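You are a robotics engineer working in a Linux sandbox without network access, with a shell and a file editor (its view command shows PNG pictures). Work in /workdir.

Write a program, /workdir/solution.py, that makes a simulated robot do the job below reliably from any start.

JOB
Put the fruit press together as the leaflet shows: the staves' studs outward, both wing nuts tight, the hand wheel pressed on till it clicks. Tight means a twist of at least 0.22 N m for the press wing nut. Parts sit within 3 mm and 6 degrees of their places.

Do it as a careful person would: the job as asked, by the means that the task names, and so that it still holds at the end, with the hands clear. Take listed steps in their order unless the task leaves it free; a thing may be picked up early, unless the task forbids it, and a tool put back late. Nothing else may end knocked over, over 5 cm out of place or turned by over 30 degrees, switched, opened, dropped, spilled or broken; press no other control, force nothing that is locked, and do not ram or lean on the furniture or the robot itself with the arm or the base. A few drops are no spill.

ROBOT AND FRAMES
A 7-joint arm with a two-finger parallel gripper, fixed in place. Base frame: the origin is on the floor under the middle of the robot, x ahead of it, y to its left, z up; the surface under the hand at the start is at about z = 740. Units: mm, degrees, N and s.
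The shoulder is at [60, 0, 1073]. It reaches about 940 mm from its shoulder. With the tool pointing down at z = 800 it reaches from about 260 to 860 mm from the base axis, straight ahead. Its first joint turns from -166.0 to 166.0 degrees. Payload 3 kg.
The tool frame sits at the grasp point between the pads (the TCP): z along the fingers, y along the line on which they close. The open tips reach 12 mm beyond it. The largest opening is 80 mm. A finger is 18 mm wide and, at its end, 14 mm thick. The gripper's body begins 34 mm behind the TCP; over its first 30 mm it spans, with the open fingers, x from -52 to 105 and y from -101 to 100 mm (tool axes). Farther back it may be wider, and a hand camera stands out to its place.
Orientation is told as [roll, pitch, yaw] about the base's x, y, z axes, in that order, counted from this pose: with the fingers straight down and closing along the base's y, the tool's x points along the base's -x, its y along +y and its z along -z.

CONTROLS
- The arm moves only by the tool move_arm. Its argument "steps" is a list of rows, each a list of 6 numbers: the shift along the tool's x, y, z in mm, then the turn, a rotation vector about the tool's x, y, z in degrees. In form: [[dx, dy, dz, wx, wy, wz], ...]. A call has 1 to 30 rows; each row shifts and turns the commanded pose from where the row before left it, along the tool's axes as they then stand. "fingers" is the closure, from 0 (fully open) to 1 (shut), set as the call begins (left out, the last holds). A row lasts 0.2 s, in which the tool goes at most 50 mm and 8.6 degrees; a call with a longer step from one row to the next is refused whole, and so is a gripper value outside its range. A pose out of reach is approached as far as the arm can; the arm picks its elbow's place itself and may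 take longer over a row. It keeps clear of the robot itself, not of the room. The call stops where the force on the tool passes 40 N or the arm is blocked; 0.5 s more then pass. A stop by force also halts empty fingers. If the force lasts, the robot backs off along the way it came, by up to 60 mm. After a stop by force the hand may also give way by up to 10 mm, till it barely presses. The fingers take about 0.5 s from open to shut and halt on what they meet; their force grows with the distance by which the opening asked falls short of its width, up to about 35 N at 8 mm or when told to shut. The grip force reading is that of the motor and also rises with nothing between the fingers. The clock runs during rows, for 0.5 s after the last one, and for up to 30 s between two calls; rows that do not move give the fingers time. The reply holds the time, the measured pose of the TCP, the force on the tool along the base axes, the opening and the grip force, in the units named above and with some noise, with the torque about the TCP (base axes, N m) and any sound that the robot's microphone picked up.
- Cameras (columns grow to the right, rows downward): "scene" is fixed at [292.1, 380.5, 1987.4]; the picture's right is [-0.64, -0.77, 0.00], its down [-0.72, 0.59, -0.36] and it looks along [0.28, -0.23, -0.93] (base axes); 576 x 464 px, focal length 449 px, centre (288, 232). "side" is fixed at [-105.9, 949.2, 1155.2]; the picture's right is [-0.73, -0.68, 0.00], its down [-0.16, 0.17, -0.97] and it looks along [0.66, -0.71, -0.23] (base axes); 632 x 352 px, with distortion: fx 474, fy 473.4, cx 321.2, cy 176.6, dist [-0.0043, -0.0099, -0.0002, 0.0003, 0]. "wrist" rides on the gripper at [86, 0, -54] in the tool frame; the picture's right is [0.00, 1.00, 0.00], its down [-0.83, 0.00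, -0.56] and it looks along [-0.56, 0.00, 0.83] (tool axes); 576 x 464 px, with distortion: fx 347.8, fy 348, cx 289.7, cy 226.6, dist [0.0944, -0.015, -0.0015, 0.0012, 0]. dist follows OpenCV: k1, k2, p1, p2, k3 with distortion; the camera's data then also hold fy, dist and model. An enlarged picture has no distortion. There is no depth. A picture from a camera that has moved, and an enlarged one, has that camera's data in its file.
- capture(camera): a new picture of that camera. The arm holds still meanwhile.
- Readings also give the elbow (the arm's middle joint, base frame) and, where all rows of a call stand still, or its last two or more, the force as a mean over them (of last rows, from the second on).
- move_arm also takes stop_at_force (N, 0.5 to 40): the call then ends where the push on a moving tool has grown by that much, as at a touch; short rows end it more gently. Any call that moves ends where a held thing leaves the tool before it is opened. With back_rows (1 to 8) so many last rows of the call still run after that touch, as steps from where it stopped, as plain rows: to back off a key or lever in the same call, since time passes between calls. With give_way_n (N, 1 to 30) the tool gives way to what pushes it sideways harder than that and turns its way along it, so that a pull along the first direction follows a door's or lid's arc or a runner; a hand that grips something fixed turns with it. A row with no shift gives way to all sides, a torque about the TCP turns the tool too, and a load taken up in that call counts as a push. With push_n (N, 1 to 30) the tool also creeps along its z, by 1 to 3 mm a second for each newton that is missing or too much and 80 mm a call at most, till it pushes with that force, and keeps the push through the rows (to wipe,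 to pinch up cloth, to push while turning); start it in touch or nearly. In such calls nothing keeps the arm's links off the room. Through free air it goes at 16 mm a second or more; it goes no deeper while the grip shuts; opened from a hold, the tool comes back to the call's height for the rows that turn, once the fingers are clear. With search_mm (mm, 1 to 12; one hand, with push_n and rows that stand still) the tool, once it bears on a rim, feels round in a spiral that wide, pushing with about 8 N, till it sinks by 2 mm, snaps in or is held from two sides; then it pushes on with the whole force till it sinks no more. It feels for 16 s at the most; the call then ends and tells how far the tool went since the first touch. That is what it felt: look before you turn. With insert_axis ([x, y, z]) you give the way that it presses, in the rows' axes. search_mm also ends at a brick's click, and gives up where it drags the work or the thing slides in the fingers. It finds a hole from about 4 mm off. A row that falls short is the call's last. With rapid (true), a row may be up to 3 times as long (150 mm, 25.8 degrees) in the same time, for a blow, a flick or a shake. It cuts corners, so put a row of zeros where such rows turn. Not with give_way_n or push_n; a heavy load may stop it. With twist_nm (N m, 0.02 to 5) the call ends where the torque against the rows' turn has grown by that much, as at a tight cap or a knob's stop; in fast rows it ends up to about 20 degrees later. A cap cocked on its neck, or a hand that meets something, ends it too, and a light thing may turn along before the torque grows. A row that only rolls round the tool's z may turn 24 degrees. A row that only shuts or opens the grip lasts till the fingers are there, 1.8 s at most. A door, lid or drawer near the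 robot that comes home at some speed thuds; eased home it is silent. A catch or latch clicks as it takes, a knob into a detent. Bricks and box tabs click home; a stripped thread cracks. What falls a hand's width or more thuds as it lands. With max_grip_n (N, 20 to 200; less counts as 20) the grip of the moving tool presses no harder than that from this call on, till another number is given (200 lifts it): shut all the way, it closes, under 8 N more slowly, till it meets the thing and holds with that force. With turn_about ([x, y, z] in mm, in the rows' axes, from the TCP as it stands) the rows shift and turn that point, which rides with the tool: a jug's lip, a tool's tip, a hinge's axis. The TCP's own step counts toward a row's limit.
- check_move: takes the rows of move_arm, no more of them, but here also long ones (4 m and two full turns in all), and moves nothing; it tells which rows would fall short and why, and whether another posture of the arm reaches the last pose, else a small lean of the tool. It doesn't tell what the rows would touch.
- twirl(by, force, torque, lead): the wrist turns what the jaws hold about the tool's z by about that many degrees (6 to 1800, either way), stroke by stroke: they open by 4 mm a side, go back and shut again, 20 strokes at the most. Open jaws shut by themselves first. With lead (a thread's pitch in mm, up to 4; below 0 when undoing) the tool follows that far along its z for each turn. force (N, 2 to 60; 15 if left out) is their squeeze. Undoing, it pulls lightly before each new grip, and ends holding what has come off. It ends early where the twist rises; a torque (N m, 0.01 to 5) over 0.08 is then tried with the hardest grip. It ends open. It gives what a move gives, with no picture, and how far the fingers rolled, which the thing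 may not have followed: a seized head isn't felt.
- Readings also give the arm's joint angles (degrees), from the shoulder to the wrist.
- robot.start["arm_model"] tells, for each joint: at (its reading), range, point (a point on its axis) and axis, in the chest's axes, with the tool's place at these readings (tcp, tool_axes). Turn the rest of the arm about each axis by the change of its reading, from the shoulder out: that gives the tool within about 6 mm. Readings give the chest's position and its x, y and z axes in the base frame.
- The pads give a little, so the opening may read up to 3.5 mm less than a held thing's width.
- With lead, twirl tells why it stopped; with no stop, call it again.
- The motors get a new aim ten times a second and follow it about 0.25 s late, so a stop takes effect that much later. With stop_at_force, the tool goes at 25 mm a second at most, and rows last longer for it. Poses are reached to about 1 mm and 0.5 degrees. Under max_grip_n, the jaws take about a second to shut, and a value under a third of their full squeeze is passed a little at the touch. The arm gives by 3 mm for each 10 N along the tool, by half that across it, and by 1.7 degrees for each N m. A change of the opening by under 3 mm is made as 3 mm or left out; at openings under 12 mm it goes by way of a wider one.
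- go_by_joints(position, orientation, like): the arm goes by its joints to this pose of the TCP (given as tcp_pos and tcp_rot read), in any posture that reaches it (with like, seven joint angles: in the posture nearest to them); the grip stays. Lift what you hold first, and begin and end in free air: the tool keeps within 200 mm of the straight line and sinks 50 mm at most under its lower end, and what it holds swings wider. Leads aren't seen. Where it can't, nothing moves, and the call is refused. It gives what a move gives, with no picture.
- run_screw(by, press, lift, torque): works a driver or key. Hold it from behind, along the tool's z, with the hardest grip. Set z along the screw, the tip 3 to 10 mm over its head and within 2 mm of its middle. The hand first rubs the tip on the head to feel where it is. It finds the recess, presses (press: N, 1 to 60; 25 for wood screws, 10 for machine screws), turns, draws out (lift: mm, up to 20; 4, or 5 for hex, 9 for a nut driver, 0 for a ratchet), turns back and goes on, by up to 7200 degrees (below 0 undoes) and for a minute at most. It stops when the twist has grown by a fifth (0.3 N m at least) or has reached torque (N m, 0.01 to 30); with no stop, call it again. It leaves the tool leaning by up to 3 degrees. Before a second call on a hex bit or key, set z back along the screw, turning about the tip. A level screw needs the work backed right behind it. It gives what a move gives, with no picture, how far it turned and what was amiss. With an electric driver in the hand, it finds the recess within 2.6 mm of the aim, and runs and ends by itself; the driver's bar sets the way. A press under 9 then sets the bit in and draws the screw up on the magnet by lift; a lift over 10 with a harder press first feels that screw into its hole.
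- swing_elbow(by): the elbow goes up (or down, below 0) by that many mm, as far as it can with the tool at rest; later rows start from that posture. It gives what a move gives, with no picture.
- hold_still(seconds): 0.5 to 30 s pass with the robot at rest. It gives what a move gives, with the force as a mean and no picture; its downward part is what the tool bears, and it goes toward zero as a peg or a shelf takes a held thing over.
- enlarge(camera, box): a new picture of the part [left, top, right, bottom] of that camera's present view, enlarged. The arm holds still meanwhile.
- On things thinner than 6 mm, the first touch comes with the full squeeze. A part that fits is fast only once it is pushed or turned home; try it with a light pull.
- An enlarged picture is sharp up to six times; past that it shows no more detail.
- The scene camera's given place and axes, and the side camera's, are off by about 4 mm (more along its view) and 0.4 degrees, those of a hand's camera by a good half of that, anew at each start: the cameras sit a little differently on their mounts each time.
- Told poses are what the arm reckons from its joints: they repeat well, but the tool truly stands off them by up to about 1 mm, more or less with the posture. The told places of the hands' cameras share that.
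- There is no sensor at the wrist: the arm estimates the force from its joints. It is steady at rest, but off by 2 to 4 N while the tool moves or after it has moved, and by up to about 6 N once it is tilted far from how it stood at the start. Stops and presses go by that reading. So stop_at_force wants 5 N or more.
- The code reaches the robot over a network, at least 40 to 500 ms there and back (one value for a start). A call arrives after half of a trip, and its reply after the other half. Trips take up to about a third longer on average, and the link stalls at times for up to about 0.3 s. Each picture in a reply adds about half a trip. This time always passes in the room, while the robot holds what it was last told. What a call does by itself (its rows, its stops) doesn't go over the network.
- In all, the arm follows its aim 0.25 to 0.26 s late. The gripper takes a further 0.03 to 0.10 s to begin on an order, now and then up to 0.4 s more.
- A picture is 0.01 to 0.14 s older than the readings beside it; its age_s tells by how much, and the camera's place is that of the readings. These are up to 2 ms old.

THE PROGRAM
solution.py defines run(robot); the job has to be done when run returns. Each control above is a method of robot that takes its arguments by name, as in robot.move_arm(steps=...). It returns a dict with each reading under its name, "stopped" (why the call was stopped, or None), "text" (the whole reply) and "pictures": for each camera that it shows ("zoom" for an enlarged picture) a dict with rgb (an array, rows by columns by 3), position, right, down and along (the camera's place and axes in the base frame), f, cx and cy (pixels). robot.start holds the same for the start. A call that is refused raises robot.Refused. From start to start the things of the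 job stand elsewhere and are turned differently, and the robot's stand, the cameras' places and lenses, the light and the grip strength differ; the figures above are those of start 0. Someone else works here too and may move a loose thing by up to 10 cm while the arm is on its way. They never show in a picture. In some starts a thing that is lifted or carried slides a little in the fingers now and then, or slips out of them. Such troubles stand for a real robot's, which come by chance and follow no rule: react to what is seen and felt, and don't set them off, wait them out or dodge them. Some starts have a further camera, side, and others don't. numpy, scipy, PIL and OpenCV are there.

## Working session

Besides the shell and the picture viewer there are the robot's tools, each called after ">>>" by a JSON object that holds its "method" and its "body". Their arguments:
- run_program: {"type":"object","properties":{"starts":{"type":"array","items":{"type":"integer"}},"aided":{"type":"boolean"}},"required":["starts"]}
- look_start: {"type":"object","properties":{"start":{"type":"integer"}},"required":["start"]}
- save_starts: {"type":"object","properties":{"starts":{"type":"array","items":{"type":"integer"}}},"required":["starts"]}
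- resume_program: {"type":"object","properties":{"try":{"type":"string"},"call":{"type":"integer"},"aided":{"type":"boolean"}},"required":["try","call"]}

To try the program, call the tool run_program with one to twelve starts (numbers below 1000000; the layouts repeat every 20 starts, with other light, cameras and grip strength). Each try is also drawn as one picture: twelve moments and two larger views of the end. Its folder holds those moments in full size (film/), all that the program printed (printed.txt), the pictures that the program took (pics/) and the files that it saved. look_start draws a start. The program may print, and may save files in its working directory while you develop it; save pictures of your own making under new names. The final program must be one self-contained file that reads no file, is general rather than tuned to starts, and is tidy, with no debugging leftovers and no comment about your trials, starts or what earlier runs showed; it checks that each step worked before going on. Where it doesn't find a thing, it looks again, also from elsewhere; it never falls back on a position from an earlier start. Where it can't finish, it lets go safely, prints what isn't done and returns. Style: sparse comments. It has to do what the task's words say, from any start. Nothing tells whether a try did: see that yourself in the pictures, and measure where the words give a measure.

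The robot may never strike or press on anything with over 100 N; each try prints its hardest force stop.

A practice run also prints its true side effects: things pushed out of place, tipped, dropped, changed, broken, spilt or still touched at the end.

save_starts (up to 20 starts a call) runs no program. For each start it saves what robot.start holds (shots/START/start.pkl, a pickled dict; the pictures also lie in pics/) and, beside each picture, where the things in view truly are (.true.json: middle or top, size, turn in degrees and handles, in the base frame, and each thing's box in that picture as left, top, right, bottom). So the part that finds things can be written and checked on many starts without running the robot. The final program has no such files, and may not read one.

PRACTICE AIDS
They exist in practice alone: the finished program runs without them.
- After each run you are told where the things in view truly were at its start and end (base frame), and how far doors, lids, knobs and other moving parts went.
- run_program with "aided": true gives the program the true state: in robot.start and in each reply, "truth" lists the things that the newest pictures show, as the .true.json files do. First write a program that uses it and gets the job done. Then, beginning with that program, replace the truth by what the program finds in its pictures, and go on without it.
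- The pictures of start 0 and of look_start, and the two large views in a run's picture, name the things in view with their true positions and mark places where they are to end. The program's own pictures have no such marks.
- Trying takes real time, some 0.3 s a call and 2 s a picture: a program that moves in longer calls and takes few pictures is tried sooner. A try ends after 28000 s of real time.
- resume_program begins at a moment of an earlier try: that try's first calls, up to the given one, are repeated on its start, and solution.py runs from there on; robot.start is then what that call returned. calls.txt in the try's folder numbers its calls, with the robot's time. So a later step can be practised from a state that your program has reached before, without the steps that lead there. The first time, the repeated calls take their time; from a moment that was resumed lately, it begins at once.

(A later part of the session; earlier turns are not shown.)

View /tmp/a.png

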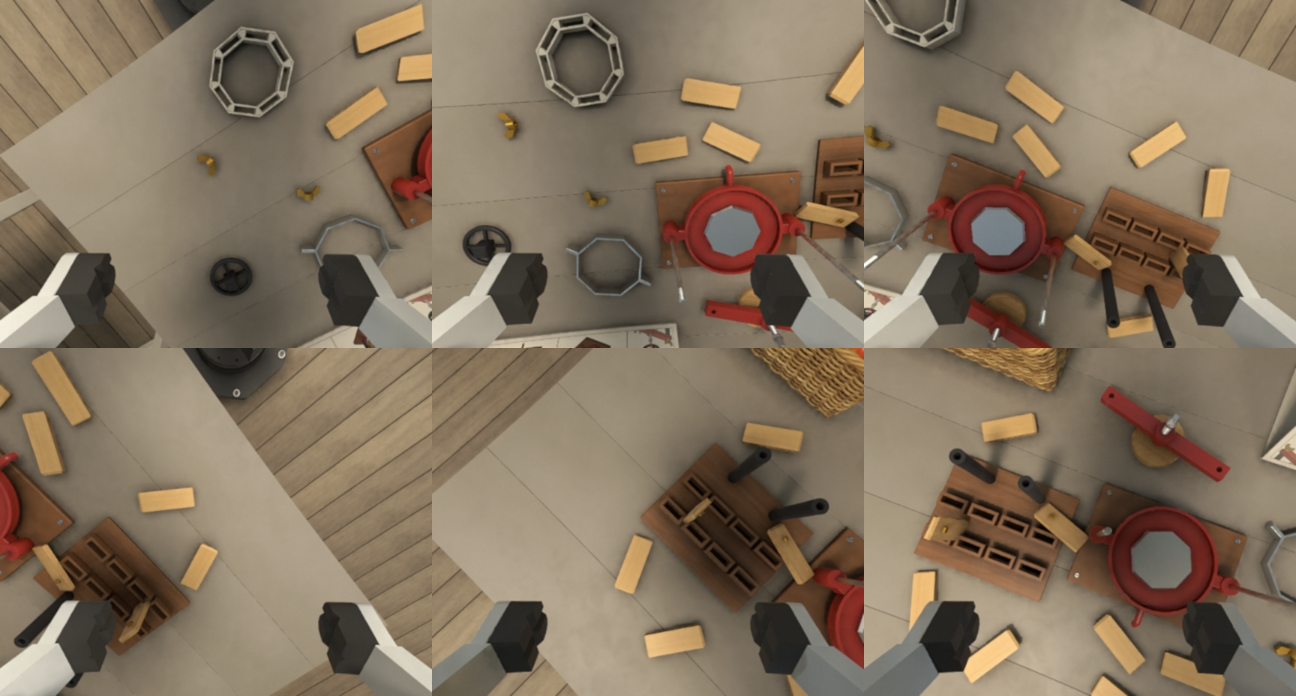

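```bash
cd /workdir; cat /tmp/dev_042/p6_plan.py
```

```text
# ---------------------------------------------------------------- grips and free ways

PLAY = 5.5
FINGER_POINTS = np.vstack([Shape(hand(0)[:1], step=4).cloud, hand(0)[0]])
BODY_POINTS = np.vstack([Shape([s], step=7).cloud for s in hand(0)[2:5]])
FLANGE_POINTS = Shape(hand(0)[5:], step=10).cloud
BALL_POINTS = np.multiply.outer([ball[3] for ball in ARM_BALLS], np.vstack(
    [circle(np.sin(a), -np.cos(a), int(1 + 23 * np.sin(a))) for a in np.radians(range(0, 91, 15))]))
PAD_POINTS = np.array([(x, 0, z) for x in np.arange(-8.25, 9, 1.5) for z in np.arange(-7.25, 12, 1.5)])


def finger_points(*openings):
    one = np.vstack([FINGER_POINTS + Y * opening / 2 for opening in openings])
    return np.vstack([one, one * (1, -1, 1)])


def carry(poses, points):
    return np.float32(points) @ np.float32(poses[:, :3, :3].transpose(0, 2, 1)) + np.float32(poses[:, None, :3, 3])


def aimed(eye, target, spin):
    z = unit(target - eye)
    x = unit(np.cross(toward(spin), z))
    return pose(eye, np.column_stack([x, np.cross(z, x), z]))


def slant_cost(tools):
    return (np.degrees(np.arccos(np.clip(-tools[..., 2, 2], -1, 1))) / 48) ** 3


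class Grip:
    """The tool's pose on a part. Only final grips may set it into the press; some can only drag it."""

    def __init__(self, G, width, cost, final, lifts):
        self.G, self.width, self.cost, self.final, self.lifts = G, width, cost, final, lifts
        self.opening = max(width + 2 * PLAY, 16)


def pinches(shape, width, axis, side, spots, leans, turns=1, final=False, lifts=True, cost=0.0):
    """Grips that close along axis and come from side, leaning about the axis, the fingers' lowest corner level with a spot."""
    grips, axis, side = [], np.array(axis, float), np.array(side, float)
    for spot, lean, flip in itertools.product(spots, leans, (1, -1)):
        z = rot(axis * lean) @ -side
        R = np.column_stack([np.cross(axis * flip, z), axis * flip, z])
        corner = R @ (-9 * np.sign(np.round(R[:, 0] @ side, 6)), 0, 12)
        G = pose(spot - 0.55 * corner - 0.45 * side * (corner @ side), R)
        pads = [within(shape.solids, apply(G, PAD_POINTS + Y * s * (width / 2 - 0.3) + off)).sum() * 2.25 for s in (1, -1) for off in (X * 2, X * -2, Z * -2)]
        if min(pads) > 8 and not within(shape.solids, apply(G, finger_points(width + 0.8)[::2])).any():
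            unseen = apply(inv(G), shape.centre)[0] > 60
            grips += [Grip(turn(Z * 360 * k / turns) @ G, width, cost + 120 / min(pads) + 3 * unseen, final, lifts) for k in range(turns)]
    return grips


def all_grips():
    leans, few = range(-60, 61, 10), range(-40, 41, 10)
    out = toward(22.5)
    return {
        stave: [g for s in (1, -1) for g in
                pinches(STAVE, 36, X, Y * s, [(0, -s * y, z) for y in (0.5, 3, 5.5) for z in (10, 22, 36, 50, 64, 76, 88)], leans)
                + pinches(STAVE, 9, Y, X * s, [(-s * 2, 0, z) for z in (15, 35, 55, 87)], leans)
                + pinches(STAVE, 36, X, Z * s, [(0, 0, 50 + s * 32)], leans)]
        + pinches(STAVE, 9, Y, Z, [(0, 0, 79.5)], few, final=True),
        nut: [g for s in (1, -1) for g in pinches(NUT, 43, X, Y * s, [(0, -s * y, z) for y in (5.5, 7.7) for z in (15, 18)], range(-55, 56, 5))]
        + pinches(NUT, 43, X, Z, [(0, 0, 13.5)], [0], final=True)
        + pinches(NUT, 12, Z, Y, [(0, 3.2, 6)], few, 2, cost=5)
        + pinches(NUT, 5, Y, Z, [(15, 0, 13)], few, 2, cost=5) + pinches(NUT, 5, Y, X, [(10, 0, 16)], few, 2, cost=5),
        ring: pinches(RING, 16.85, out, Z, [57.2 * out + Z * 12.5], few, 8, True),
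        hoop: pinches(HOOP, 7.6, Y, Z, [(83, 0, 2.5)], few, 2, True) + pinches(HOOP, 3.8, out, Z, [64.4 * out + Z * 3], few, 8, cost=1),
        sleeve: pinches(SLEEVE, 22, X, Z, [(0, 0, 116)], range(0, 41, 10), 24, True)
        + pinches(SLEEVE, 22, X, Z, [(0, 0, 105)], range(0, 51, 10), 24, cost=1)
        + pinches(SLEEVE, 22, X, Y, [(0, -8, z) for z in (65, 85, 105)], range(-50, 51, 25), 24, cost=1),
        yoke: pinches(YOKE, 9, X, Z, [(0, 0, 82.5)], range(-50, 51, 10), 2, True)
        + pinches(YOKE, 9, Y, Z, [(0, 0, 82.5)], range(-50, 51, 10), 2, True, cost=2)
        + pinches(YOKE, 12, X, Y, [(0, -8, 63)], leans, 2, cost=3)
        + pinches(YOKE, 26, Y, Z, [(x, 0, 24) for x in (70, 95, 118)], leans, 2, lifts=False),
        wheel: pinches(WHEEL, 24.6, X, Z, [(0, 0, 9)], few, 4, True)
        + pinches(WHEEL, 9, unit(X + Y), Z, [40.3 * unit(X + Y) + Z * 1.5], few, 4, cost=1),
    }


class Relief:
    """The height of everything on the table, on a grid."""
    CELL = 1.5

    def __init__(self, world, *leave):
        centres = np.array([t.centre[:2] for t in world.things])
        self.low = centres.min(0) - 300
        self.maps = {0: np.full(((np.ptp(centres, axis=0) + 600) / self.CELL).astype(int), world.table, np.float32)}
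        for thing in world.things:
            for solid in thing.shape.solids if thing not in leave else ():
                self.stamp(solid, thing.T, 14 if thing.kind in (leaflet, basket) else 0)

    def stamp(self, solid, T, pad):
        corners = apply(T, solid.corners)[:, :2] - self.low
        (i0, j0), (i1, j1) = (np.int32((corners.min(0) - pad) / self.CELL), np.int32((corners.max(0) + pad) / self.CELL) + 2)
        x, y = (self.low[k] + self.CELL * np.arange(*ends) for k, ends in enumerate(((i0, i1), (j0, j1))))
        top, bottom = np.full((len(x), len(y)), np.inf), np.full((len(x), len(y)), -np.inf)
        for a, b, c, d in solid.planes @ inv(T):
            z = -(a * x[:, None] + b * y + d - pad) / (c if abs(c) > 1e-6 else 1e-6)
            top, bottom = (np.minimum(top, z), bottom) if c > -1e-6 else (top, np.maximum(bottom, z))
        patch = self.maps[0][i0:i1, j0:j1]
        np.maximum(patch, np.where(top > bottom, top, -np.inf), out=patch, casting="unsafe")

    def above(self, points, margin):
        """How high points are over the highest thing within a margin of them."""
        n = round(margin / self.CELL)
        if n not in self.maps:
            self.maps[n] = cv2.dilate(self.maps[0], cv2.getStructuringElement(cv2.MORPH_ELLIPSE if 1 < n < 9 else cv2.MORPH_RECT, (2 * n + 1,) * 2))
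        i, j = (np.clip((points[..., k] - self.low[k]) / self.CELL + 0.5, 0, self.maps[0].shape[k] - 1).astype(int) for k in (0, 1))
        return points[..., 2] - self.maps[n][i, j]

    def gaps(self, poses, points, *margins):
        """Per margin and pose, the least height of points that ride with the pose."""
        chunks = (carry(poses[i:i + 60], points) for i in range(0, len(poses), 60))
        return np.hstack([[self.above(chunk, m).min(1) for m in margins] for chunk in chunks])


class Move:
    """A grip, where the tool takes the part, and the pose that the part is brought to."""

    def __init__(self, grip, tool, q, cost, goal=None):
        self.grip, self.tool, self.q, self.cost = grip, tool, q, cost
        self.goal, self.goal_q = goal, None


class Planner:
    def __init__(self, world, arm):
        self.world, self.arm, self.kin = world, arm, arm.kin
        self.grips = all_grips()

    def arm_gaps(self, relief, tools, q, margin):
        balls = (np.float32(self.kin.balls(q))[:, :, None] + np.float32(BALL_POINTS)).reshape(len(q), -1, 3)
        return np.minimum(relief.above(balls, margin).min(1), relief.gaps(tools, FLANGE_POINTS, margin)[0])

    def costs(self, relief, tools, openings, start=None):
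        """A cost for the cramp at each tool pose, infinite where it can't be taken, and the postures: fresh ones, or those that follow from start."""
        tools = np.reshape(tools, (-1, 4, 4))
        cost, q = np.where(tools[:, 2, 2] < -0.3, 0.0, np.inf), np.zeros((len(tools), 7))
        groups = [(finger_points(o), np.isclose(openings, o), 1.5, 0.8, 4.5) for o in np.unique(openings)]
        for points, chosen, margin, height, wide in groups + [(BODY_POINTS, True, 4.5, 2.5, 12)]:
            index = np.flatnonzero(np.isfinite(cost) & chosen)
            if len(index):
                tight, loose = relief.gaps(tools[index], points, margin, wide)
                cost[index] += np.where(tight < height, np.inf, 2.0 * (loose < height) + 0.6 * np.maximum(0, 2.5 * height - tight))
        index, by_hand, cost = np.flatnonzero(np.isfinite(cost)), cost + slant_cost(tools), np.full(len(tools), np.inf)
        for swivel in (0, -55, 55) if start is None else (0,):
            if len(index):
                found, ok = self.kin.posture(tools[index], swivel) if start is None else self.kin.solve(start[index], tools[index], 8)
                ok &= self.kin.easy(found)
                tight = self.arm_gaps(relief, tools[index], found, 8)
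                strain = np.maximum(0, np.abs(found[:, 3] - 92) - 47) / 8 + np.maximum(0, 20 - self.kin.room(found)) / 8 + abs(swivel) / 14
                strain += 2 * (self.arm_gaps(relief, tools[index], found, 18) < 14)
                good = ok & (tight > 7)
                cost[index[good]], q[index[good]] = by_hand[index[good]] + strain[good], found[good]
                index = index[~good & (ok | bool(swivel))]
        return cost, q

    def bumps(self, thing, slide):
        points = apply(slide @ thing.T, thing.shape.cloud) + Z
        return any(within(t.shape.solids, apply(inv(t.T), points), 1.5).any() for t in self.world.around(thing.centre, 150, thing))

    def takes(self, thing):
        """The ways to take hold of a thing where it lies, cheapest first."""
        relief, others = Relief(self.world), Relief(self.world, thing)
        grips, tools, extra = [], [], []
        for grip in self.grips[thing.kind]:
            tool = thing.rest @ grip.G
            slope = 90 - angle_between(tool[:3, 1], Z)
            if tool[2, 2] < -0.3 and abs(slope) < 35:
                grips, tools, extra = grips + [grip], tools + [tool], extra + [grip.cost]
                if abs(slope) > 3 and not grip.final:
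                    pivot = apply(tool, (0, -np.sign(slope) * grip.width / 2, 9))
                    level = about(pivot, align(tool[:3, 1], tool[:3, 1] * (1, 1, 0))) @ tool
                    grips, tools, extra = grips + [grip], tools + [level], extra + [grip.cost + 0.5 + abs(slope) / 8]
        if not grips or self.world.wedged(thing):
            return []
        cost, q = self.costs(relief, tools, [g.opening for g in grips])
        cost += extra + np.abs(q - self.arm.q).max(1) / 80
        for failed in thing.failed:
            cost += [6 / (1 + norm(np.divide(gap(failed, tool), (15, 15))) ** 2) for tool in tools]
        moves = []
        for i in np.argsort(cost)[:np.isfinite(cost).sum()]:
            if others.gaps(tools[i][None], finger_points(grips[i].width + 2), 0)[0, 0] > 0.3:
                moves.append(Move(grips[i], tools[i], q[i], cost[i]))
        return moves

    def retake(self, thing, move, before):
        """The move's tool pose now that the thing is better known, or None if the move no longer fits."""
        shift, swing = gap(thing.rest @ pose(thing.shape.centre), before @ pose(thing.shape.centre))
        if shift > 12 or swing > 12 and thing.kind is not sleeve:
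            return None
        spot = apply(move.tool, Z * 5)
        change = thing.rest @ inv(before)
        tool = moved(move.tool, apply(change, spot) - spot) if thing.kind is sleeve else change @ move.tool
        tools = np.array([moved(tool, Z * lift) for lift in (0, 0.7, 1.4, 2.1)])
        cost = self.costs(Relief(self.world), tools, [move.grip.opening] * 4, np.array([move.q] * 4))[0]
        return tools[np.isfinite(cost).argmax()] if np.isfinite(cost).any() else None

    def lifts(self, thing):
        """The takes that can lift a thing: none if something lies over it."""
        points, world = apply(thing.T, thing.shape.cloud), self.world
        below = [t for t in world.things if t not in world.loose() and thing.centre[2] > world.table + 50]
        covered = (Relief(world, thing, *below).above(points[points[:, 2] > np.percentile(points[:, 2], 20)], 0) < -6).sum() > 6
        return [] if covered else [m for m in self.takes(thing) if m.grip.lifts]

    def effort(self, thing):
        return min([m.cost + 4 * (not m.grip.final) for m in self.lifts(thing)], default=99) - 3 * thing.known + 2 * len(thing.failed)

    def hindrances(self, thing, plan):
        """The fewest loose neighbours that have to go before a plan is found for a thing."""
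        def works(gone):
            with self.world.supposing(gone):
                return plan(thing)

        around = self.world.around(thing.centre, 220, thing)
        near = [t for t in around if t in self.world.loose()]
        movable = [t for t in around if t.placed and t.kind is stave and not any(h.placed for h in self.world.all(hoop))]
        if not near or not works(near):
            near += movable
            if not movable or thing.centre[2] < self.world.table + 40 or not works(near):
                return []
        gone = list(near)
        for other in sorted(near, key=lambda t: -self.effort(t) - 5 * (t.kind is not stave) - 50 * bool(t.placed) - norm(t.centre - thing.centre) / 20):
            if works([t for t in gone if t is not other]):
                gone.remove(other)
        return gone[::-1]

    def relay(self, thing, moves, places=None):
        """A move that sets the thing upright at a free spot, fit to go on to one of the places, or else one that gets it nearer to that."""
        spots, relief = self.free_spots(thing, 4) if moves else [], Relief(self.world, thing)
        leans = (0, 12, -12, 22, -22) if thing.kind is nut else (0,)
        options = [[(turn(X * lean), abs(lean) / 10) for lean in leans]]
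        if thing.kind in (stave, nut):
            options.append([(turn(X * 90), 0), (turn(X * -90), 0)])
        if thing.T[2, 2] < 0.95:
            options.append([(pose(R=thing.T[:3, :3]), 0)])
        for rests in options if spots else ():
            goals, extra = [], []
            for (rest, price), (spot, cost), yaw in itertools.product(rests, spots, range(0, 360, 45)):
                lift = -apply(rest, thing.shape.centre) * (1, 1, 0) - Z * apply(rest, thing.shape.hull.corners)[:, 2].min()
                goals, extra = goals + [flat(*spot, yaw) @ moved(rest, lift)], extra + [price + cost]
            if places is not None and thing.kind is stave and rests is options[0]:
                finals = np.array([g.G for g in self.grips[stave] if g.final])
                onward = self.costs(relief, places[0] @ finals, [20] * len(finals))[0]
                extra += np.array([(onward + self.costs(relief, goal @ finals, [20] * len(finals))[0]).min() for goal in goals])
            tight, loose = relief.gaps(np.array(goals), thing.shape.sparse, 25, 60)
            if move := self.bring(thing, moves, goals, np.where(tight < -1, np.inf, np.array(extra) + 3 * (loose < -1))):
                return move

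    def touches(self, thing):
        """Tool poses in which the shut fingertips rest on a lying thing, with their costs."""
        own, tips = Relief(self.world, *[t for t in self.world.things if t is not thing]), finger_points(0)
        spots = apply(thing.T, {stave: [(x, 0, z) for x in (0, -11, 11) for z in (50, 30, 70, 12, 88)],
                                yoke: circle(40, 12, 12)}.get(thing.kind, [thing.shape.centre]))
        out, tools, extra = heading(thing.centre - self.kin.shoulder), [], []
        sides = [(0, 0)] + [(lean, side) for lean in (12, 20, 27, 34, 41) for side in (0, 20, -20, 45, -45, 75, -75, 120, -120)]
        for (lean, side), spin in itertools.product(sides, range(0, 360, 45)):
            R = rot(Z * (out + side)) @ rot(Y * -lean) @ rot(Z * spin) @ DOWN
            heights = tips @ R[2]
            toe = R @ tips[heights < heights.min() + 0.3].mean(0)
            tools += [pose(spot - toe, R) for spot in spots]
            extra += [norm(spot - thing.centre) / 20 + 8 * abs(R[2, 1]) for spot in spots]
        tools = np.array(tools)
        tools[:, 2, 3] -= own.gaps(tools, tips[tips[:, 2] > 0], 0)[0]
        cost, q = self.costs(Relief(self.world, thing), tools, [0] * len(tools))
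        return [Move(None, tools[i], q[i], cost[i] + extra[i]) for i in np.flatnonzero(np.isfinite(cost))]

    def lure(self, thing):
        """A function of a thing's shift and turn: how far it then is from where it could be lifted off the bare table."""
        relief, rest = Relief(self.world, *self.world.loose()), thing.rest
        if thing.kind is stave and abs(rest[2, 1]) > 0.6:
            rest = about(thing.centre, align(rest[:3, 1], Z * rest[2, 1])) @ rest
        grips = [g for g in self.grips[thing.kind] if g.lifts and (rest @ g.G)[2, 2] < -0.5 and abs((rest @ g.G)[2, 1]) < 0.3]
        grips = [grips[i] for i in np.random.default_rng(0).permutation(len(grips))[:40]]
        shifts = 20 * np.mgrid[-10.0:11, -10:11, :1].reshape(3, -1).T
        way, free = np.full((5, len(shifts)), 999.0), np.zeros((5, len(shifts)), bool)
        for k in range(5):
            turned = about(thing.centre, rot(Z * 25 * (k - 2))) @ rest
            cloud = apply(turned, thing.shape.sparse)
            gaps = relief.above(cloud + shifts[:, None], 0)
            free[k] = -gaps.min(1) < 2 + apply(thing.T, thing.shape.hull.corners)[:, 2].max() - cloud[:, 2].max()
            level = free[k] & (np.ptp((gaps - cloud[:, 2])[:, cloud[:, 2] < cloud[:, 2].min() + 7], axis=1) < 1)
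            tools = [moved(turned, shift - Z * drop) @ g.G for shift, drop in zip(shifts[level], gaps[level].min(1)) for g in grips]
            counts = np.isfinite(self.costs(relief, tools, [g.opening for g in grips] * level.sum())[0]).reshape(level.sum(), len(grips)).sum(1)
            way[k, level] = np.where(counts, 80 / np.sqrt(counts + 0.1), 999)
        way, steps = way.reshape(5, 21, 21), -norm(np.mgrid[-1:2, -1:2, -1:2].T * (50, 20, 20)).T
        for _ in range(25):
            way = np.minimum(way, ndimage.grey_erosion(way, structure=steps) + 40 * ~free.reshape(way.shape))
        return lambda shift, yaw: ndimage.map_coordinates(way, [[yaw / 25 + 2], *(shift[:2, None] / 20 + 10)], order=1, mode="nearest")[0]

    def drag(self, thing, lure, gain=12):
        """A move that slides a thing, gripped or under the fingertips, by some gain toward where it can be lifted."""
        moves = self.takes(thing)
        if thing.kind is yoke or thing.centre[2] < self.world.table + 45:
            moves += self.touches(thing)
        moves.sort(key=lambda m: m.cost)
        moves = moves[:40] + moves[40::1 + len(moves) // 80]
        tools, openings = np.array([m.tool for m in moves]), np.array([m.grip.width if m.grip else 0 for m in moves])
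        relief, enough, found = Relief(self.world, thing), lure(Z * 0, 0) - gain, []
        for angle, rate in itertools.product(range(0, 360, 15) if moves else (), (0, 0.5, -0.5)):
            steps = [(toward(angle) * d, rate * d) for d in range(10, 101 if rate else 161, 10)]
            slides = [pose(shift) @ about(thing.centre, rot(Z * yaw)) for shift, yaw in steps]
            left = np.array([lure(shift, yaw) + sum(np.maximum(0, 60 - 2 * norm(place - thing.centre - shift)) for place in thing.trail) for shift, yaw in steps])
            left[:1 if gain > 0 else 3] = np.inf
            cramp, q = np.array([m.cost for m in moves]) + 3 * bool(rate), np.array([m.q for m in moves])
            for k, slide in enumerate(slides[:np.argmin([enough, *left])]):
                alive = np.flatnonzero(np.isfinite(cramp))
                if not len(alive) or self.bumps(thing, slide):
                    break
                cost, q[alive] = self.costs(relief, slide @ tools[alive], openings[alive], q[alive])
                cramp[alive] += cost / 20
                if left[k] < enough and np.isfinite(cramp.min()):
                    found.append((cramp.min() + left[k] / 6, moves[cramp.argmin()], slide))
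        start, best = thing.T, None
        for cost, move, slide in sorted(found, key=lambda f: f[0])[:12]:
            thing.T = slide @ start
            cost -= min(5, len(self.lifts(thing)) / 2)
            thing.T = start
            if best is None or cost < best.cost:
                best = Move(move.grip, move.tool, move.q, cost, slide @ start)
        return best

    def bring(self, thing, moves, goals, extra=0.0, hover=40.0):
        """The cheapest of the moves that can set the thing at one of the goals."""
        relief, goals = Relief(self.world, thing), np.array(goals)
        moves = [m for m in moves if ((goals @ m.grip.G)[:, 2, 2] < -0.3).any()]
        moves.sort(key=lambda m: m.cost + slant_cost(goals @ m.grip.G).min())
        batch = max(1, 400 // len(goals))
        for first in range(0, min(len(moves), 12 * batch), batch):
            some = moves[first:first + batch]
            tools = np.concatenate([goals @ m.grip.G for m in some])
            cost, q = self.costs(relief, tools, np.repeat([m.grip.opening for m in some], len(goals)))
            cost += np.concatenate([m.cost + extra + np.abs(q[k * len(goals):(k + 1) * len(goals)] - m.q).max(1) / 80 for k, m in enumerate(some)])
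            for i in np.argsort(cost)[:min(12, np.isfinite(cost).sum())]:
                move = some[i // len(goals)]
                lifted, over = moved(move.tool, Z * 25), moved(tools[i], Z * hover)
                ends = [self.kin.track(start, [end] * 2) for start, end in ((move.q, moved(lifted, Z * 20)), (q[i], over))]
                riders = apply(inv(move.grip.G), thing.shape.sparse)
                if all(end is not None for end in ends) and self.route(lifted, move.q, over, q[i], riders, relief):
                    move.goal, move.goal_q, move.cost = goals[i % len(goals)], q[i], cost[i]
                    return move

    def free_spots(self, thing, count):
        """Clear places on the table, among the things and within easy reach."""
        relief, base = Relief(self.world, thing), self.world.all(press)[0].T
        spots = apply(base, [(x, y, 0) for x in np.arange(*BENCH[0], 25) for y in np.arange(*BENCH[1], 25)])
        radius = norm((spots - self.kin.shoulder)[:, :2])
        room = sum(15 * (relief.above(spots, m) > -1) for m in range(15, 136, 15))
        tall = sum(relief.above(spots, m) < -60 for m in (120, 150))
        edge = np.maximum(0, BENCH[0][0] + 50 - apply(inv(base), spots)[:, 0])
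        cost = np.maximum(0, thing.shape.radius + 65 - room) / 8 + tall + edge / 25 + np.abs(radius - 500) / 100 + norm(spots - thing.centre) / 500
        cost[(room < 45) | (radius < 370) | (radius > 700)] = np.inf
        chosen = []
        while len(chosen) < count and np.isfinite(cost.min()):
            chosen.append((spots[cost.argmin()], cost.min()))
            cost[norm(spots - chosen[-1][0]) < 90] = np.inf
        return chosen

    def viewpoint(self, thing, distance, mount, wish=Z, used=()):
        """A tool pose and posture from which the camera sees a thing: as near the wished side as the room allows, and away from used places."""
        relief, points = Relief(self.world), apply(thing.T, thing.shape.sparse[::6])
        screens, tools, extra = self.world.screens(thing.centre, thing), [], []
        for side in [Z] + [rot(Z * a) @ rot(Y * lean) @ Z for lean in (18, 36) for a in range(0, 360, 45)]:
            for far in (1, 1.4):
                eye = thing.centre + side * distance * far
                hidden = np.any([shape.hides(T, points, eye) for shape, T in screens] + [points[:, 0] * 0], axis=0).mean()
                tools += [aimed(eye, thing.centre, spin) @ inv(mount) for spin in range(0, 360, 45)]
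                extra += [angle_between(side, wish) / 18 + 10 * hidden + 6 * (far - 1) + 5 * sum(angle_between(side, e - thing.centre) < 12 for e in used)] * 8
        tools = np.array(tools)
        cost, q = self.costs(relief, tools, [40] * len(tools))
        cost += extra + np.abs(q - self.arm.q).max(1) / 50
        cost[relief.gaps(tools, np.vstack([finger_points(0, 80)[::5], BODY_POINTS[::5]]), 27)[0] < 30] = np.inf
        if not np.isfinite(cost.min()):
            raise Blocked(f"the {thing.kind.name} can't be looked at")
        return tools[cost.argmin()], q[cost.argmin()]

    def route(self, start, q_start, goal, q_goal, riders, relief, care=1.0):
        """The way to a goal, if there is one: poses up, poses across by the joints, the posture there, and poses straight down."""
        points = np.vstack([riders, BODY_POINTS[::2]])
        for level in np.arange(0, 420, 35) + min(start[2, 3], goal[2, 3]):
            (up, q_up), (down, q_down) = (self.rise(T, q, level) for T, q in ((start, q_start), (goal, q_goal)))
            tools = self.kin.forward(np.linspace(q_up, q_down, 60))[0]
            steps = np.cumsum([0] + [max(d / 44, a / 7.6) for d, a in map(gap, tools, tools[1:])])
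            shares = np.interp(np.linspace(0, steps[-1], int(steps[-1]) + 2), steps, np.linspace(0, 1, 60))
            qs = q_up + np.outer(shares, q_down - q_up)
            across = self.kin.forward(qs)[0]
            slanted = [T for leg in (up, down) for T in leg if norm(T[:2, 3] - leg[0][:2, 3]) > 1]
            if relief.gaps(across, points, 22).min() > 16 * care and self.arm_gaps(relief, across, qs, 26 * care).min() > 18 * care \
                    and (not slanted or relief.gaps(np.array(slanted), points, 18 * care).min() > 12 * care):
                return up[1:], list(across[1:-1]) + down[-1:], q_down, down[::-1]

    def rise(self, T, q, level):
        """Poses from T up to a level, giving way where the arm is stretched or folded, and the last posture."""
        path, q = [T], self.kin.solve(q[None], T[None], 8)[0][0]
        while path[-1][2, 3] < level - 3:
            inward = unit((self.kin.shoulder - path[-1][:3, 3]) * (1, 1, 0)) * np.sign(100 - q[3])
            for draw in (0, 12, 30):
                ahead = moved(path[-1], Z * min(35, level - path[-1][2, 3]) + inward * draw)
                found = self.kin.track(q, [ahead])
                if found is not None and (min(q[3], 36) < found[0, 3] < max(q[3], 152) or draw == 30):
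                    break
            if found is None:
                break
            path, q = path + [ahead], found[0]
        return path, q
```

```bash
cd /workdir; sed -n 1,216p /tmp/dev_042/p5_world.py; sed -n 272,306p /tmp/dev_042/p7_job.py
```

```text
# ---------------------------------------------------------------- what stands where

UPRIGHT = np.eye(4)
END_FOR_END = about(Z * 50, rot(X * 180))
ON_TABLE, ANYHOW = (12, 12, 1.5, 0.3, 0.3, 10), (12, 12, 12, 15, 15, 15)
LEVELS = (0, 12, 26, 38, 50, 62, 78, 142, 193)  # on which a dropped part may come to lie


def lying(length, height, roll=0):
    return pose((0, length / 2, height)) @ turn(X * 90) @ turn(Z * roll)


class Kind:
    """rests lists the poses in which it may be found, each with the turn after which it looks the same.

    least and near are the matches that count as a find from afar and from close by; rolls are turns in which it may come to rest,
    and leans those of its first rest after a fall."""

    def __init__(self, name, shape, count, rests, doubt=ON_TABLE, least=0.4, near=0.3, rolls=(0,), leans=()):
        self.name, self.shape, self.count, self.rests, self.rolls = name, shape, count, rests, [turn(Z * roll) for roll in rolls]
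        self.doubt, self.least, self.near = doubt, least, near
        fallen = [about(apply(rests[0][0], shape.centre), rot(lean)) @ rests[0][0] for lean in leans]
        self.perches = [(moved(T, Z * (level - apply(T, shape.hull.corners)[:, 2].min())), 360) for T in fallen for level in LEVELS]


def tilts(*angles):
    return [X * angle for angle in angles]


press = Kind("press", PRESS, 1, [(UPRIGHT, 360)])
leaflet = Kind("leaflet", LEAFLET, 1, [])
basket = Kind("basket", BASKET, 1, [])
rack = Kind("rack", RACK, 1, [(UPRIGHT, 360)], least=0.33)
sleeve = Kind("sleeve", SLEEVE, 2, [(lying(125, 11), 180), (pose(Z * 4), 1)], (12, 12, 6, 4, 4, 10), 0.33, leans=tilts(0, 18, 36, 54, 72))
yoke = Kind("yoke", YOKE, 1, [(UPRIGHT, 180)], leans=tilts(0, 25, 70, 110) + [Y * 20])
ring = Kind("ring", RING, 1, [(UPRIGHT, 45)], least=0.45, leans=tilts(0, 18, 36, 55))
hoop = Kind("hoop", HOOP, 1, [(UPRIGHT, 180)], leans=tilts(0, 18, 36, 55) + [Y * 18, Y * 36])
wheel = Kind("hand wheel", WHEEL, 1, [(UPRIGHT, 90)], least=0.33, leans=tilts(0, 25, 50, 80, 140, 180))
stave = Kind("stave", STAVE, 8, [(lying(100, z), 180) for z in (6, 20, 31)] + [(lying(100, 18, 90), 180), (pose(Z * 3), 180)], ANYHOW, 0.33, 0.42,
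             leans=tilts(0, 18, 36, 54, 72, -90) + [Y * 50, Y * 90])
nut = Kind("wing nut", NUT, 2, [(lying(25, 9), 360), (UPRIGHT, 180)], (8, 8, 4, 10, 10, 10), 0.33, rolls=(0, 16, -16), leans=tilts(0, -45, -90, 35) + [Y * 45])
LOOSE = [sleeve, yoke, ring, hoop, wheel, stave, nut]


class Thing:
    def __init__(self, kind, T):
        self.kind, self.shape, self.T = kind, kind.shape, T
        self.placed = self.known = False
        self.doubt, self.views, self.failed, self.trail = kind.doubt, [], [], []

    @property
    def centre(self):
        return apply(self.T, self.shape.centre)

    @property
    def rest(self):
        """The pose to grip it by: a nut that has rolled onto one wing is taken as if it lay level, but lower down."""
        if self.kind is not nut or abs(self.T[2, 2]) > 0.5:
            return self.T
        roll = np.degrees(np.arctan(self.T[2, 0] / self.T[2, 1]))
        return moved(self.T @ turn(Z * -roll), Z * -min(1.8, abs(roll) / 8))


def stud_sign(T, views, others):
    """Up to 1 if brass shows where a stave's stud should be, down to -1 if it doesn't, and 0 if that place is hidden."""
    points, brass = apply(T, block((-3, 0, 3), (7, 8.2), (71.5, 74, 76))), []
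    for view in views:
        shown = view.shows(points) & ~STAVE.hides(T, points, view.eye, STAVE.tinted)
        for shape, place in others:
            shown &= ~shape.hides(place, points, view.eye)
        u, v = view.project(points[shown])[0].round().astype(int).T
        brass += list(view.camera.tinted(view.rgb[v, u], "brass"))
    return np.clip(3 * np.sum(brass) - len(brass), -len(brass), len(brass)) / max(len(brass), 14)


class World:
    def __init__(self, table):
        self.table = table
        self.things, self.ghosts, self.poor_eyes = [], [], []

    def all(self, kind):
        return [t for t in self.things if t.kind is kind]

    def missing(self, kind):
        return kind.count - len(self.all(kind))

    def loose(self):
        return [t for t in self.things if t.kind in LOOSE and not t.placed]

    @contextlib.contextmanager
    def supposing(self, gone, added=()):
        real = self.things
        self.things = [t for t in real if t not in gone] + list(added)
        try:
            yield
        finally:
            self.things = real

    def around(self, point, reach, *leave):
        return [t for t in self.things if t not in leave and norm(t.centre - point) < reach + t.shape.radius]

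    def screens(self, point, *leave):
        return [(t.shape, t.T) for t in self.around(point, 220, *leave) if t.kind not in (leaflet, basket)]

    def taken(self, shape, T):
        """Whether a pose sinks into the table or into something already known."""
        points = apply(T, shape.sparse)
        shared = points[:, 2] < self.table - 5
        for other in self.around(apply(T, shape.centre), shape.radius):
            local = apply(inv(other.T), points)
            shared |= within(other.shape.solids, local, -1.5)
            if other.kind is leaflet:
                shared |= (local[:, 0] > 0) & (np.abs(local[:, 1]) < 205)
        return shared.mean() > 0.33

    def wedged(self, thing):
        """Whether a stave stands crosswise in the gap between two pockets of the rack, which would come up with it."""
        for holder in self.all(rack) if thing.kind is stave else ():
            T = inv(holder.T) @ thing.T
            if abs(T[0, 0]) > 0.8 and abs(T[2, 2]) > 0.97:
                return all(within(RACK.solids, apply(T, STAVE.cloud) + shift).any() for shift in (*circle(3, 3, 8), *circle(1.5, 3, 8), Z * 3))
        return False

    def seek(self, kind, views, middle, reach, least=0.0, fallen=False):
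        """Adds the things of a kind that are missing and show in the views; tells whether all are there then."""
        middle, shape, least = np.array([*middle[:2], self.table]), kind.shape, max(least, kind.least)
        rests, doubt = (kind.rests + kind.perches, ANYHOW) if fallen else (kind.rests, kind.doubt)
        while wanted := self.missing(kind):
            known = [apply(t.T, (s.corners - s.centre) * (1.12 if t.kind is basket else 1) + s.centre)
                     for t in self.things if t.kind in (kind, basket, leaflet, yoke) for s in t.shape.solids]
            guesses = [g for rest, period in rests for g in search(shape, rest, views, middle, reach, 2 * wanted + 3, (0, period), known)]
            guesses = [T for score, T in sorted(guesses, key=lambda g: -g[0]) if score > (0.15 if fallen else 0.25) and not self.taken(shape, T)]
            found = []
            for T in guesses[:6 * wanted + (40 if fallen else 6)]:
                centre = apply(T, shape.centre)
                if not any(q > 0.55 and norm(apply(F, shape.centre) - centre) < 15 for q, F in found):
                    T, quality = fit(shape, T, views, doubt, (9, 6, 3, 1.5, 1), self.screens(centre))
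                    found.append((quality - sum(0.06 for ghost in self.ghosts if norm(ghost - apply(T, shape.centre)) < 12), T))
            found = [f for f in found if not self.taken(shape, f[1])]
            for quality, T in sorted(found, key=lambda f: -f[0]):
                if quality > max(least, 0.75 * max(q for q, _ in found)) and self.missing(kind) and not self.taken(shape, T):
                    self.things.append(Thing(kind, T))
                    self.things[-1].doubt = doubt
                    self.things[-1].q = quality #dev
                    if self.ghosts: say("FOUND", kind.name, "%.2f" % quality, fallen, self.things[-1].centre, T[:3, 2]); check(self.things[-1]) #dev
            if self.missing(kind) == wanted:
                return False
        return True

    def refit(self, thing, view):
        """Follows a thing into a new view; tells whether it is still there."""
        self.follow_rack(view)
        shape, others = thing.shape, self.screens(thing.centre, thing)
        doubt = np.array(thing.doubt) * (0.4, 0.4, 0.25, 0.4, 0.4, 0.4)
        rolls = thing.kind.rolls + [END_FOR_END] * (thing.kind is stave and not thing.known)
        T, quality = max((fit(shape, thing.T @ roll, [view], doubt, (9, 6, 4, 2, 1), others) for roll in rolls), key=lambda f: f[1])
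        say("refit", thing.kind.name, "%.2f" % quality, apply(T, shape.centre) - thing.centre, gap(T, thing.T)[1]) #dev
        if quality < thing.kind.near:
            self.poor_eyes.append(view.eye)
            return False
        thing.views = thing.views[-2:] * bool(norm(apply(T, shape.centre) - thing.centre) < 5) + [view]
        thing.T = fit(shape, T, thing.views, doubt, (1.5, 0.8), others)[0]
        if thing.kind is stave:
            self.orient(thing, others)
        if thing.kind is sleeve and thing.T[2, 2] < -0.05:
            thing.T = thing.T @ about(SLEEVE.centre, rot(X * 180))
        thing.known = True
        self.settle(thing, view.eye)
        return True

    def follow_rack(self, view):
        """Notes if the rack has been nudged, together with whatever is on it."""
        for holder in self.all(rack):
            others = self.screens(holder.centre, holder)
            stays = fit(RACK, holder.T, [view], (1, 1, 1, 0.05, 0.05, 0.3), (2, 1), others)[1]
            T, quality = fit(RACK, holder.T, [view], (6, 6, 0.1, 0.05, 0.05, 2), (12, 9, 6, 3, 1.5, 1), others) if stays < 0.5 else (None, 0)
            if quality: say("rack", "%.2f %.2f" % (stays, quality), apply(T, RACK.centre) - holder.centre, gap(T, holder.T)[1]) #dev
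            if quality > max(0.4, stays + 0.15):
                riders = [t for t in self.loose() if t.centre[2] > self.table + 11 and (np.abs(apply(inv(holder.T), t.centre) - RACK.centre)[:2] < (90, 110)).all()]
                shift = T @ inv(holder.T)
                for thing in [holder] + [t for t in riders if not t.known or t.kind is sleeve]:
                    thing.T = shift @ thing.T

    def settle(self, thing, eye):
        """Moves a thing along the line of sight onto the table if it all but touches it, and out of the press and the rack."""
        ray, cloud = (eye - thing.centre) / (eye - thing.centre)[2], apply(thing.T, thing.shape.cloud)
        height = cloud[:, 2].min() - self.table
        for lift in np.arange(10.0) - height * (height < 3):
            if not any(within(t.shape.solids, apply(inv(t.T), cloud + ray * lift), 1.2).any() for t in self.all(press) + self.all(rack) if t is not thing):
                break
        else:
            lift = -height * (height < 3)
        thing.T = moved(thing.T, ray * lift)

    def orient(self, thing, others):
        """Tells a stave's top by its bevel, and its front by the stud."""
        trials = []
        for flip, bonus in (((0, 0, 0), 0.05 * thing.known), (X * 180, 0), (Y * 180, 0), (Z * 180, 0)):
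            T, quality = fit(STAVE, thing.T @ about(Z * 50, rot(flip)), thing.views, ANYHOW, (2, 1, 0.6), others)
            sunk = max(0, self.table - 1 - apply(T, STAVE.hull.corners)[:, 2].min())
            trials.append((quality + bonus + 0.35 * stud_sign(T, thing.views, others) - 0.03 * sunk - 0.08 * (T[2, 2] < -0.95), T))
        thing.T = max(trials, key=lambda t: t[0])[1]
        say('orient', np.array([t[0] for t in trials]) * 100, stud_sign(thing.T, thing.views, others)) #dev

    def seek_backdrop(self, kind, views):
        """The leaflet and the basket face the same way as the press."""
        base = self.all(press)[0].T
        facing = heading(base[:, 0])
        guesses = search(kind.shape, UPRIGHT, views, base[:3, 3], 700, 20, (facing - 12, facing + 14), eye=(-400, 0, 500))
        for score, T in guesses:
            if score > 0.2 and apply(inv(base), T[:3, 3])[0] > 120 and not self.taken(kind.shape, T):
                self.things.append(Thing(kind, T))
                self.things[-1].q = score #dev
                return


        if self.arm.width:
            try:
                self.put_away()
            except Blocked:
                thing = self.held
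                self.lower(TABLE, 400, 6)
                self.let_go()
                thing.known = False
        elif self.held:
            self.recover()

    def drag(self, thing, move):
        """Slides a thing along the table."""
        arm, slide = self.arm, move.goal @ inv(thing.T)
        thing.trail.append(thing.centre)
        say("DRAG", thing.kind.name, thing.centre, "%.1f" % move.cost, "to", apply(slide, thing.centre), rotvec(slide[:3, :3])[2], move.tool[:3, 2], "y%.2f" % abs(move.tool[2, 1]), bool(move.grip)) #dev
        if move.grip:
            if self.take(thing, move):
                arm.through([moved(slide @ arm.pose, Z)], 5, stop_at_force=18)
                self.let_go()
        else:
            self.go(moved(move.tool, Z * ABOVE), move.q, 0)
            if self.lower(move.tool[2, 3] - 6, 14, 5) < 12:
                arm.shift(Z * -2.5)
                start = arm.pose
                say("pressed", arm.force) #dev
                arm.through([slide @ moved(start, Z * -1.5)], 5, stop_at_force=22)
                say("dragged", arm.pose[:3, 3] - start[:3, 3], arm.force) #dev
                thing.T = arm.pose @ inv(start) @ thing.T
            arm.shift(Z * ABOVE)
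        thing.views, thing.known = [], False

    def free_up(self, things, places=None, depth=2):
        """Does one thing that makes one of the things easier to take; tells whether there was anything to try."""
        planner = self.planner
```

```bash
cd /workdir; cp -r dev /tmp/dev_053; for f in p3_arm p5_world p6_plan p7_job; do cp /tmp/dev_042/$f.py dev/; done; cat dev/d_base.py; cat dev/p1_geom.py | sed -n 1,92p; cat dev/ed.py; cat dev/lib.py
```

```text
# ---- dev
import time, pickle, traceback, os
np.set_printoptions(precision=1, suppress=True, linewidth=200)
class Dev: out=None; t0=time.time(); calls=0; clock=0; truth=[]; npic=0; ck=0; off=np.zeros(3)
def say(*x):
    if Dev.out: print('%.0f c%d p%d'%(Dev.clock,Dev.calls,Dev.npic),*['%.2f'%v if isinstance(v,float) else v for v in x],file=Dev.out,flush=True)
def check(thing):
    c=[t for t in Dev.truth if t['name'].endswith(thing.kind.name)]
    if c:
        t=min(c,key=lambda t:norm(t['centre']-thing.centre))
        say('   truth',thing.kind.name,'err',thing.centre-t['centre'],'tilt %.1f/%s'%(angle_between(thing.T[:3,2],Z),t['tilt']),'yaw %.1f'%wrap(heading(thing.T[:3,0])+180-t['yaw']))
def keep(job,thing,view,before):
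    c=[t for t in Dev.truth if t['name'].endswith(thing.kind.name)]
    if c: pickle.dump(dict(kind=thing.kind.name,before=before,told=view.told,f=view.f,middle=view.middle,jpg=cv2.imencode('.png',view.rgb)[1],opening=job.arm.opening,error=job.camera.error,table=job.camera.table,mount=job.camera.mount,final=job.move.grip.final,truth=min(c,key=lambda t:norm(t['centre']-thing.centre))),open('held%d.pkl'%Dev.calls,'wb'))
def checkpoint(job):
    Dev.ck+=1
    st=dict(things=[(t.kind.name,t.T,t.placed) for t in job.world.things],error=job.camera.error,table=job.camera.table,start=Dev.start,calls=Dev.calls,q=job.arm.q,pose=job.arm.pose)
    pickle.dump(st,open('ck%d.pkl'%Dev.calls,'wb')); say('CHECKPOINT',Dev.calls)
class Proxy:
    def __init__(s,r,start=None): s.r=r; s.start=start or r.start; s.Refused=r.Refused; Dev.start={k:(v if k!='pictures' else {n:v[n] for n in ('wrist','scene') if n in v}) for k,v in s.start.items()}
    def __getattr__(s,n):
        f=getattr(s.r,n)
        def g(**k):
            d=f(**k); Dev.calls+=1; Dev.clock=d.get('clock',Dev.clock)
            if d.get('pictures'): Dev.npic+=1; t=d.get('truth',[]); Dev.truth=t['things'] if isinstance(t,dict) else t
            extra=[l for l in d['text'].split('\n') if l.split(':')[0] not in ('clock','tcp_pos','tcp_rot','force','wrist_torque','opening','gripper_force','joint angles','elbow','chest position','chest axes','mean force','truth',"joints allow a turn about the tool's z of") and not d.get('pictures')]
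            extra=[l for l in extra if 'changed by as much as was asked' not in l and 'so far' not in l]
            if extra: say('   TEXT',n,' / '.join(extra)[:260])
            return d
        return g
def restore(robot,path):
    st=pickle.load(open(path,'rb')); job=Job(Proxy(robot,st['start'])); K={k.name:k for k in LOOSE+[press,rack,leaflet,basket]}
    for n,T,placed in st['things']: job.world.things.append(Thing(K[n],T)); job.world.things[-1].placed=placed
    job.camera.error,job.camera.table=st['error'],st['table']
    job.arm.note(robot.start); Dev.calls=st['calls']; return job
_run=run
def run(robot):
    Dev.out=open('log.txt','w'); Dev.t0=time.time()
    try: main(robot)
    except Exception: say('EXC',traceback.format_exc()); print('EXC',traceback.format_exc()[-300:])
    import resource; say('END',time.time()-Dev.t0,'cpu',time.process_time(),'MB',resource.getrusage(0).ru_maxrss//1024)
def main(robot): _run(Proxy(robot))
def peek(arm): pass
import collections
import contextlib
import itertools

import cv2
import numpy as np
from scipy import ndimage
from scipy.spatial import ConvexHull
from scipy.spatial.transform import Rotation

X, Y, Z = np.eye(3)
DOWN = np.diag([-1.0, 1.0, -1.0])


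# ---------------------------------------------------------------- geometry

def rot(vector):
    return Rotation.from_rotvec(np.radians(vector)).as_matrix()


def rotvec(R):
    return np.degrees(Rotation.from_matrix(R).as_rotvec())


def pose(p=(0, 0, 0), R=np.eye(3)):
    T = np.eye(4)
    T[:3, :3], T[:3, 3] = R, p
    return T


def turn(vector):
    return pose(R=rot(vector))


def flat(x, y, z, yaw):
    return pose((x, y, z), rot(Z * yaw))


def inv(T):
    return pose(-T[:3, :3].T @ T[:3, 3], T[:3, :3].T)


def apply(T, points):
    return np.asarray(points, float) @ T[:3, :3].T + T[:3, 3]


def moved(T, shift):
    return pose(T[:3, 3] + shift, T[:3, :3])


def about(point, R):
    return pose(point - R @ point, R)


def norm(v):
    return np.linalg.norm(v, axis=-1)


def unit(v):
    return v / np.maximum(norm(v), 1e-9)[..., None]


def heading(v):
    return np.degrees(np.arctan2(v[1], v[0]))


def toward(angle):
    return np.array([np.cos(np.radians(angle)), np.sin(np.radians(angle)), 0.0])


def wrap(angle, period=360.0):
    return (angle + period / 2) % period - period / 2


def angle_between(a, b):
    return np.degrees(np.arccos(np.clip(unit(a) @ unit(b), -1, 1)))


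def align(a, b):
    """The smallest rotation that takes direction a to direction b."""
    return rot(unit(np.cross(a, b)) * angle_between(a, b))


def gap(A, B):
    return norm(A[:3, 3] - B[:3, 3]), norm(rotvec(A[:3, :3].T @ B[:3, :3]))


def line(A, B, step=40.0, swing=8.0):
    """Poses after A, up to B."""
    w = rotvec(B[:3, :3] @ A[:3, :3].T)
    n = int(max(1, np.ceil(norm(B[:3, 3] - A[:3, 3]) / step), np.ceil(norm(w) / swing)))
    return [pose(A[:3, 3] + (B[:3, 3] - A[:3, 3]) * k / n, rot(w * k / n) @ A[:3, :3]) for k in range(1, n + 1)]
def edit(f,*pairs):
    p=f'/workdir/dev/{f}.py'; s=open(p).read()
    for a,b in pairs:
        if isinstance(a,tuple):
            i=s.index(a[0]); a=s[i:s.index(a[1],i) if a[1] else None]
        assert a in s,a
        s=s.replace(a,b)
    open(p,'w').write(s)
import sys,time; sys.path.insert(0,'/workdir/dev')
from util import *
def say(*a): pass
def check(*a): pass
def keep(*a): pass
def checkpoint(*a): pass
class Dev: off=np.zeros(3)
PARTS=['p1_geom','p2_shape','p2_parts','p3_arm','p4_view','p5_world','p6_plan','p7_job']
for _n in PARTS:
    _f=f'/workdir/dev/{_n}.py'
    if os.path.exists(_f): exec(compile(open(_f).read(),_f,'exec'))
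np.set_printoptions(precision=2,suppress=True,linewidth=170)
STARTS=[0,2,5,8,9,10,11,13,14,16,18,19]
def data(s): return pickle.load(open(f'/workdir/runs/008_start{s}/data.pkl','rb'))
def draw(view,items,k=1,col=(0,255,0),img=None):
    img=np.ascontiguousarray(np.clip(view.rgb,0,255).astype(np.uint8)) if img is None else img
    if k!=1: img=cv2.resize(img,None,fx=k,fy=k,interpolation=cv2.INTER_CUBIC)
    for sh,T in items:
        uv=view.outline(sh,T,[(a,b) for a,b in items if b is not T])[1]
        for u in (uv+.5)*k-.5: cv2.circle(img,tuple(int(round(c*16)) for c in u),10,col,-1,cv2.LINE_AA,4)
    return img
def reading(T,opening=80):
    return dict(tcp_pos=T[:3,3],tcp_rot=Rotation.from_matrix(T[:3,:3]@DOWN).as_euler('xyz',degrees=True),opening=opening)
def survey_views(d):
    cam=Camera(d['start']); V=[View(cam,80,p) for T,p in d['shots']]; cam.table=table_shade([v.rgb for v in V]); return cam,V
KS={k.name:k for k in LOOSE+[press,rack,leaflet,basket]}
class FakeRobot:
    def __init__(s,start): s.start=start
def offline(s):
    out=pickle.load(open('/tmp/worlds2.pkl','rb')); d=data(s)
    W=World(740.); W.things=[Thing(KS[n],T) for n,T in out[s][1]]
    W.bounds=ConvexHull([t.centre[:2] for t in W.things]).equations
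    return W,Arm(FakeRobot(d['start']))
import json,glob
def run_pics(run):
    out=[]
    for f in sorted(glob.glob(f'/workdir/runs/{run}/pics/*.json'),key=lambda f:int(os.path.basename(f).split('_')[0])):
        if os.path.basename(f).startswith('000') or 'true' in f: continue
        p=json.load(open(f)); p['rgb']=cv2.imread(f[:-5]+'.png')[...,::-1].copy(); out.append(p)
    return out
def run_start(run):
    c=glob.glob(f'/workdir/runs/{run}/ck*.pkl')
    return pickle.load(open(c[0],'rb'))['start'] if c else pickle.load(open('/workdir/shots/%d/start.pkl'%(int(run.split('start')[1])%20),'rb'))
def run_world(run,call=10**6):
    c=max([int(f.split('ck')[-1][:-4]) for f in glob.glob(f'/workdir/runs/{run}/ck*.pkl') if int(f.split('ck')[-1][:-4])<=call])
    st=pickle.load(open(f'/workdir/runs/{run}/ck{c}.pkl','rb')); W=World(740.)
    for n,T,placed in st['things']: W.things.append(Thing(KS[n],T)); W.things[-1].placed=placed
    cam=Camera(st['start']); cam.error,cam.table=st['error'],st['table']; arm=Arm(FakeRobot(st['start']))
    if 'q' in st: arm.q,arm.pose=st['q'],st['pose']
    return W,arm,cam
```

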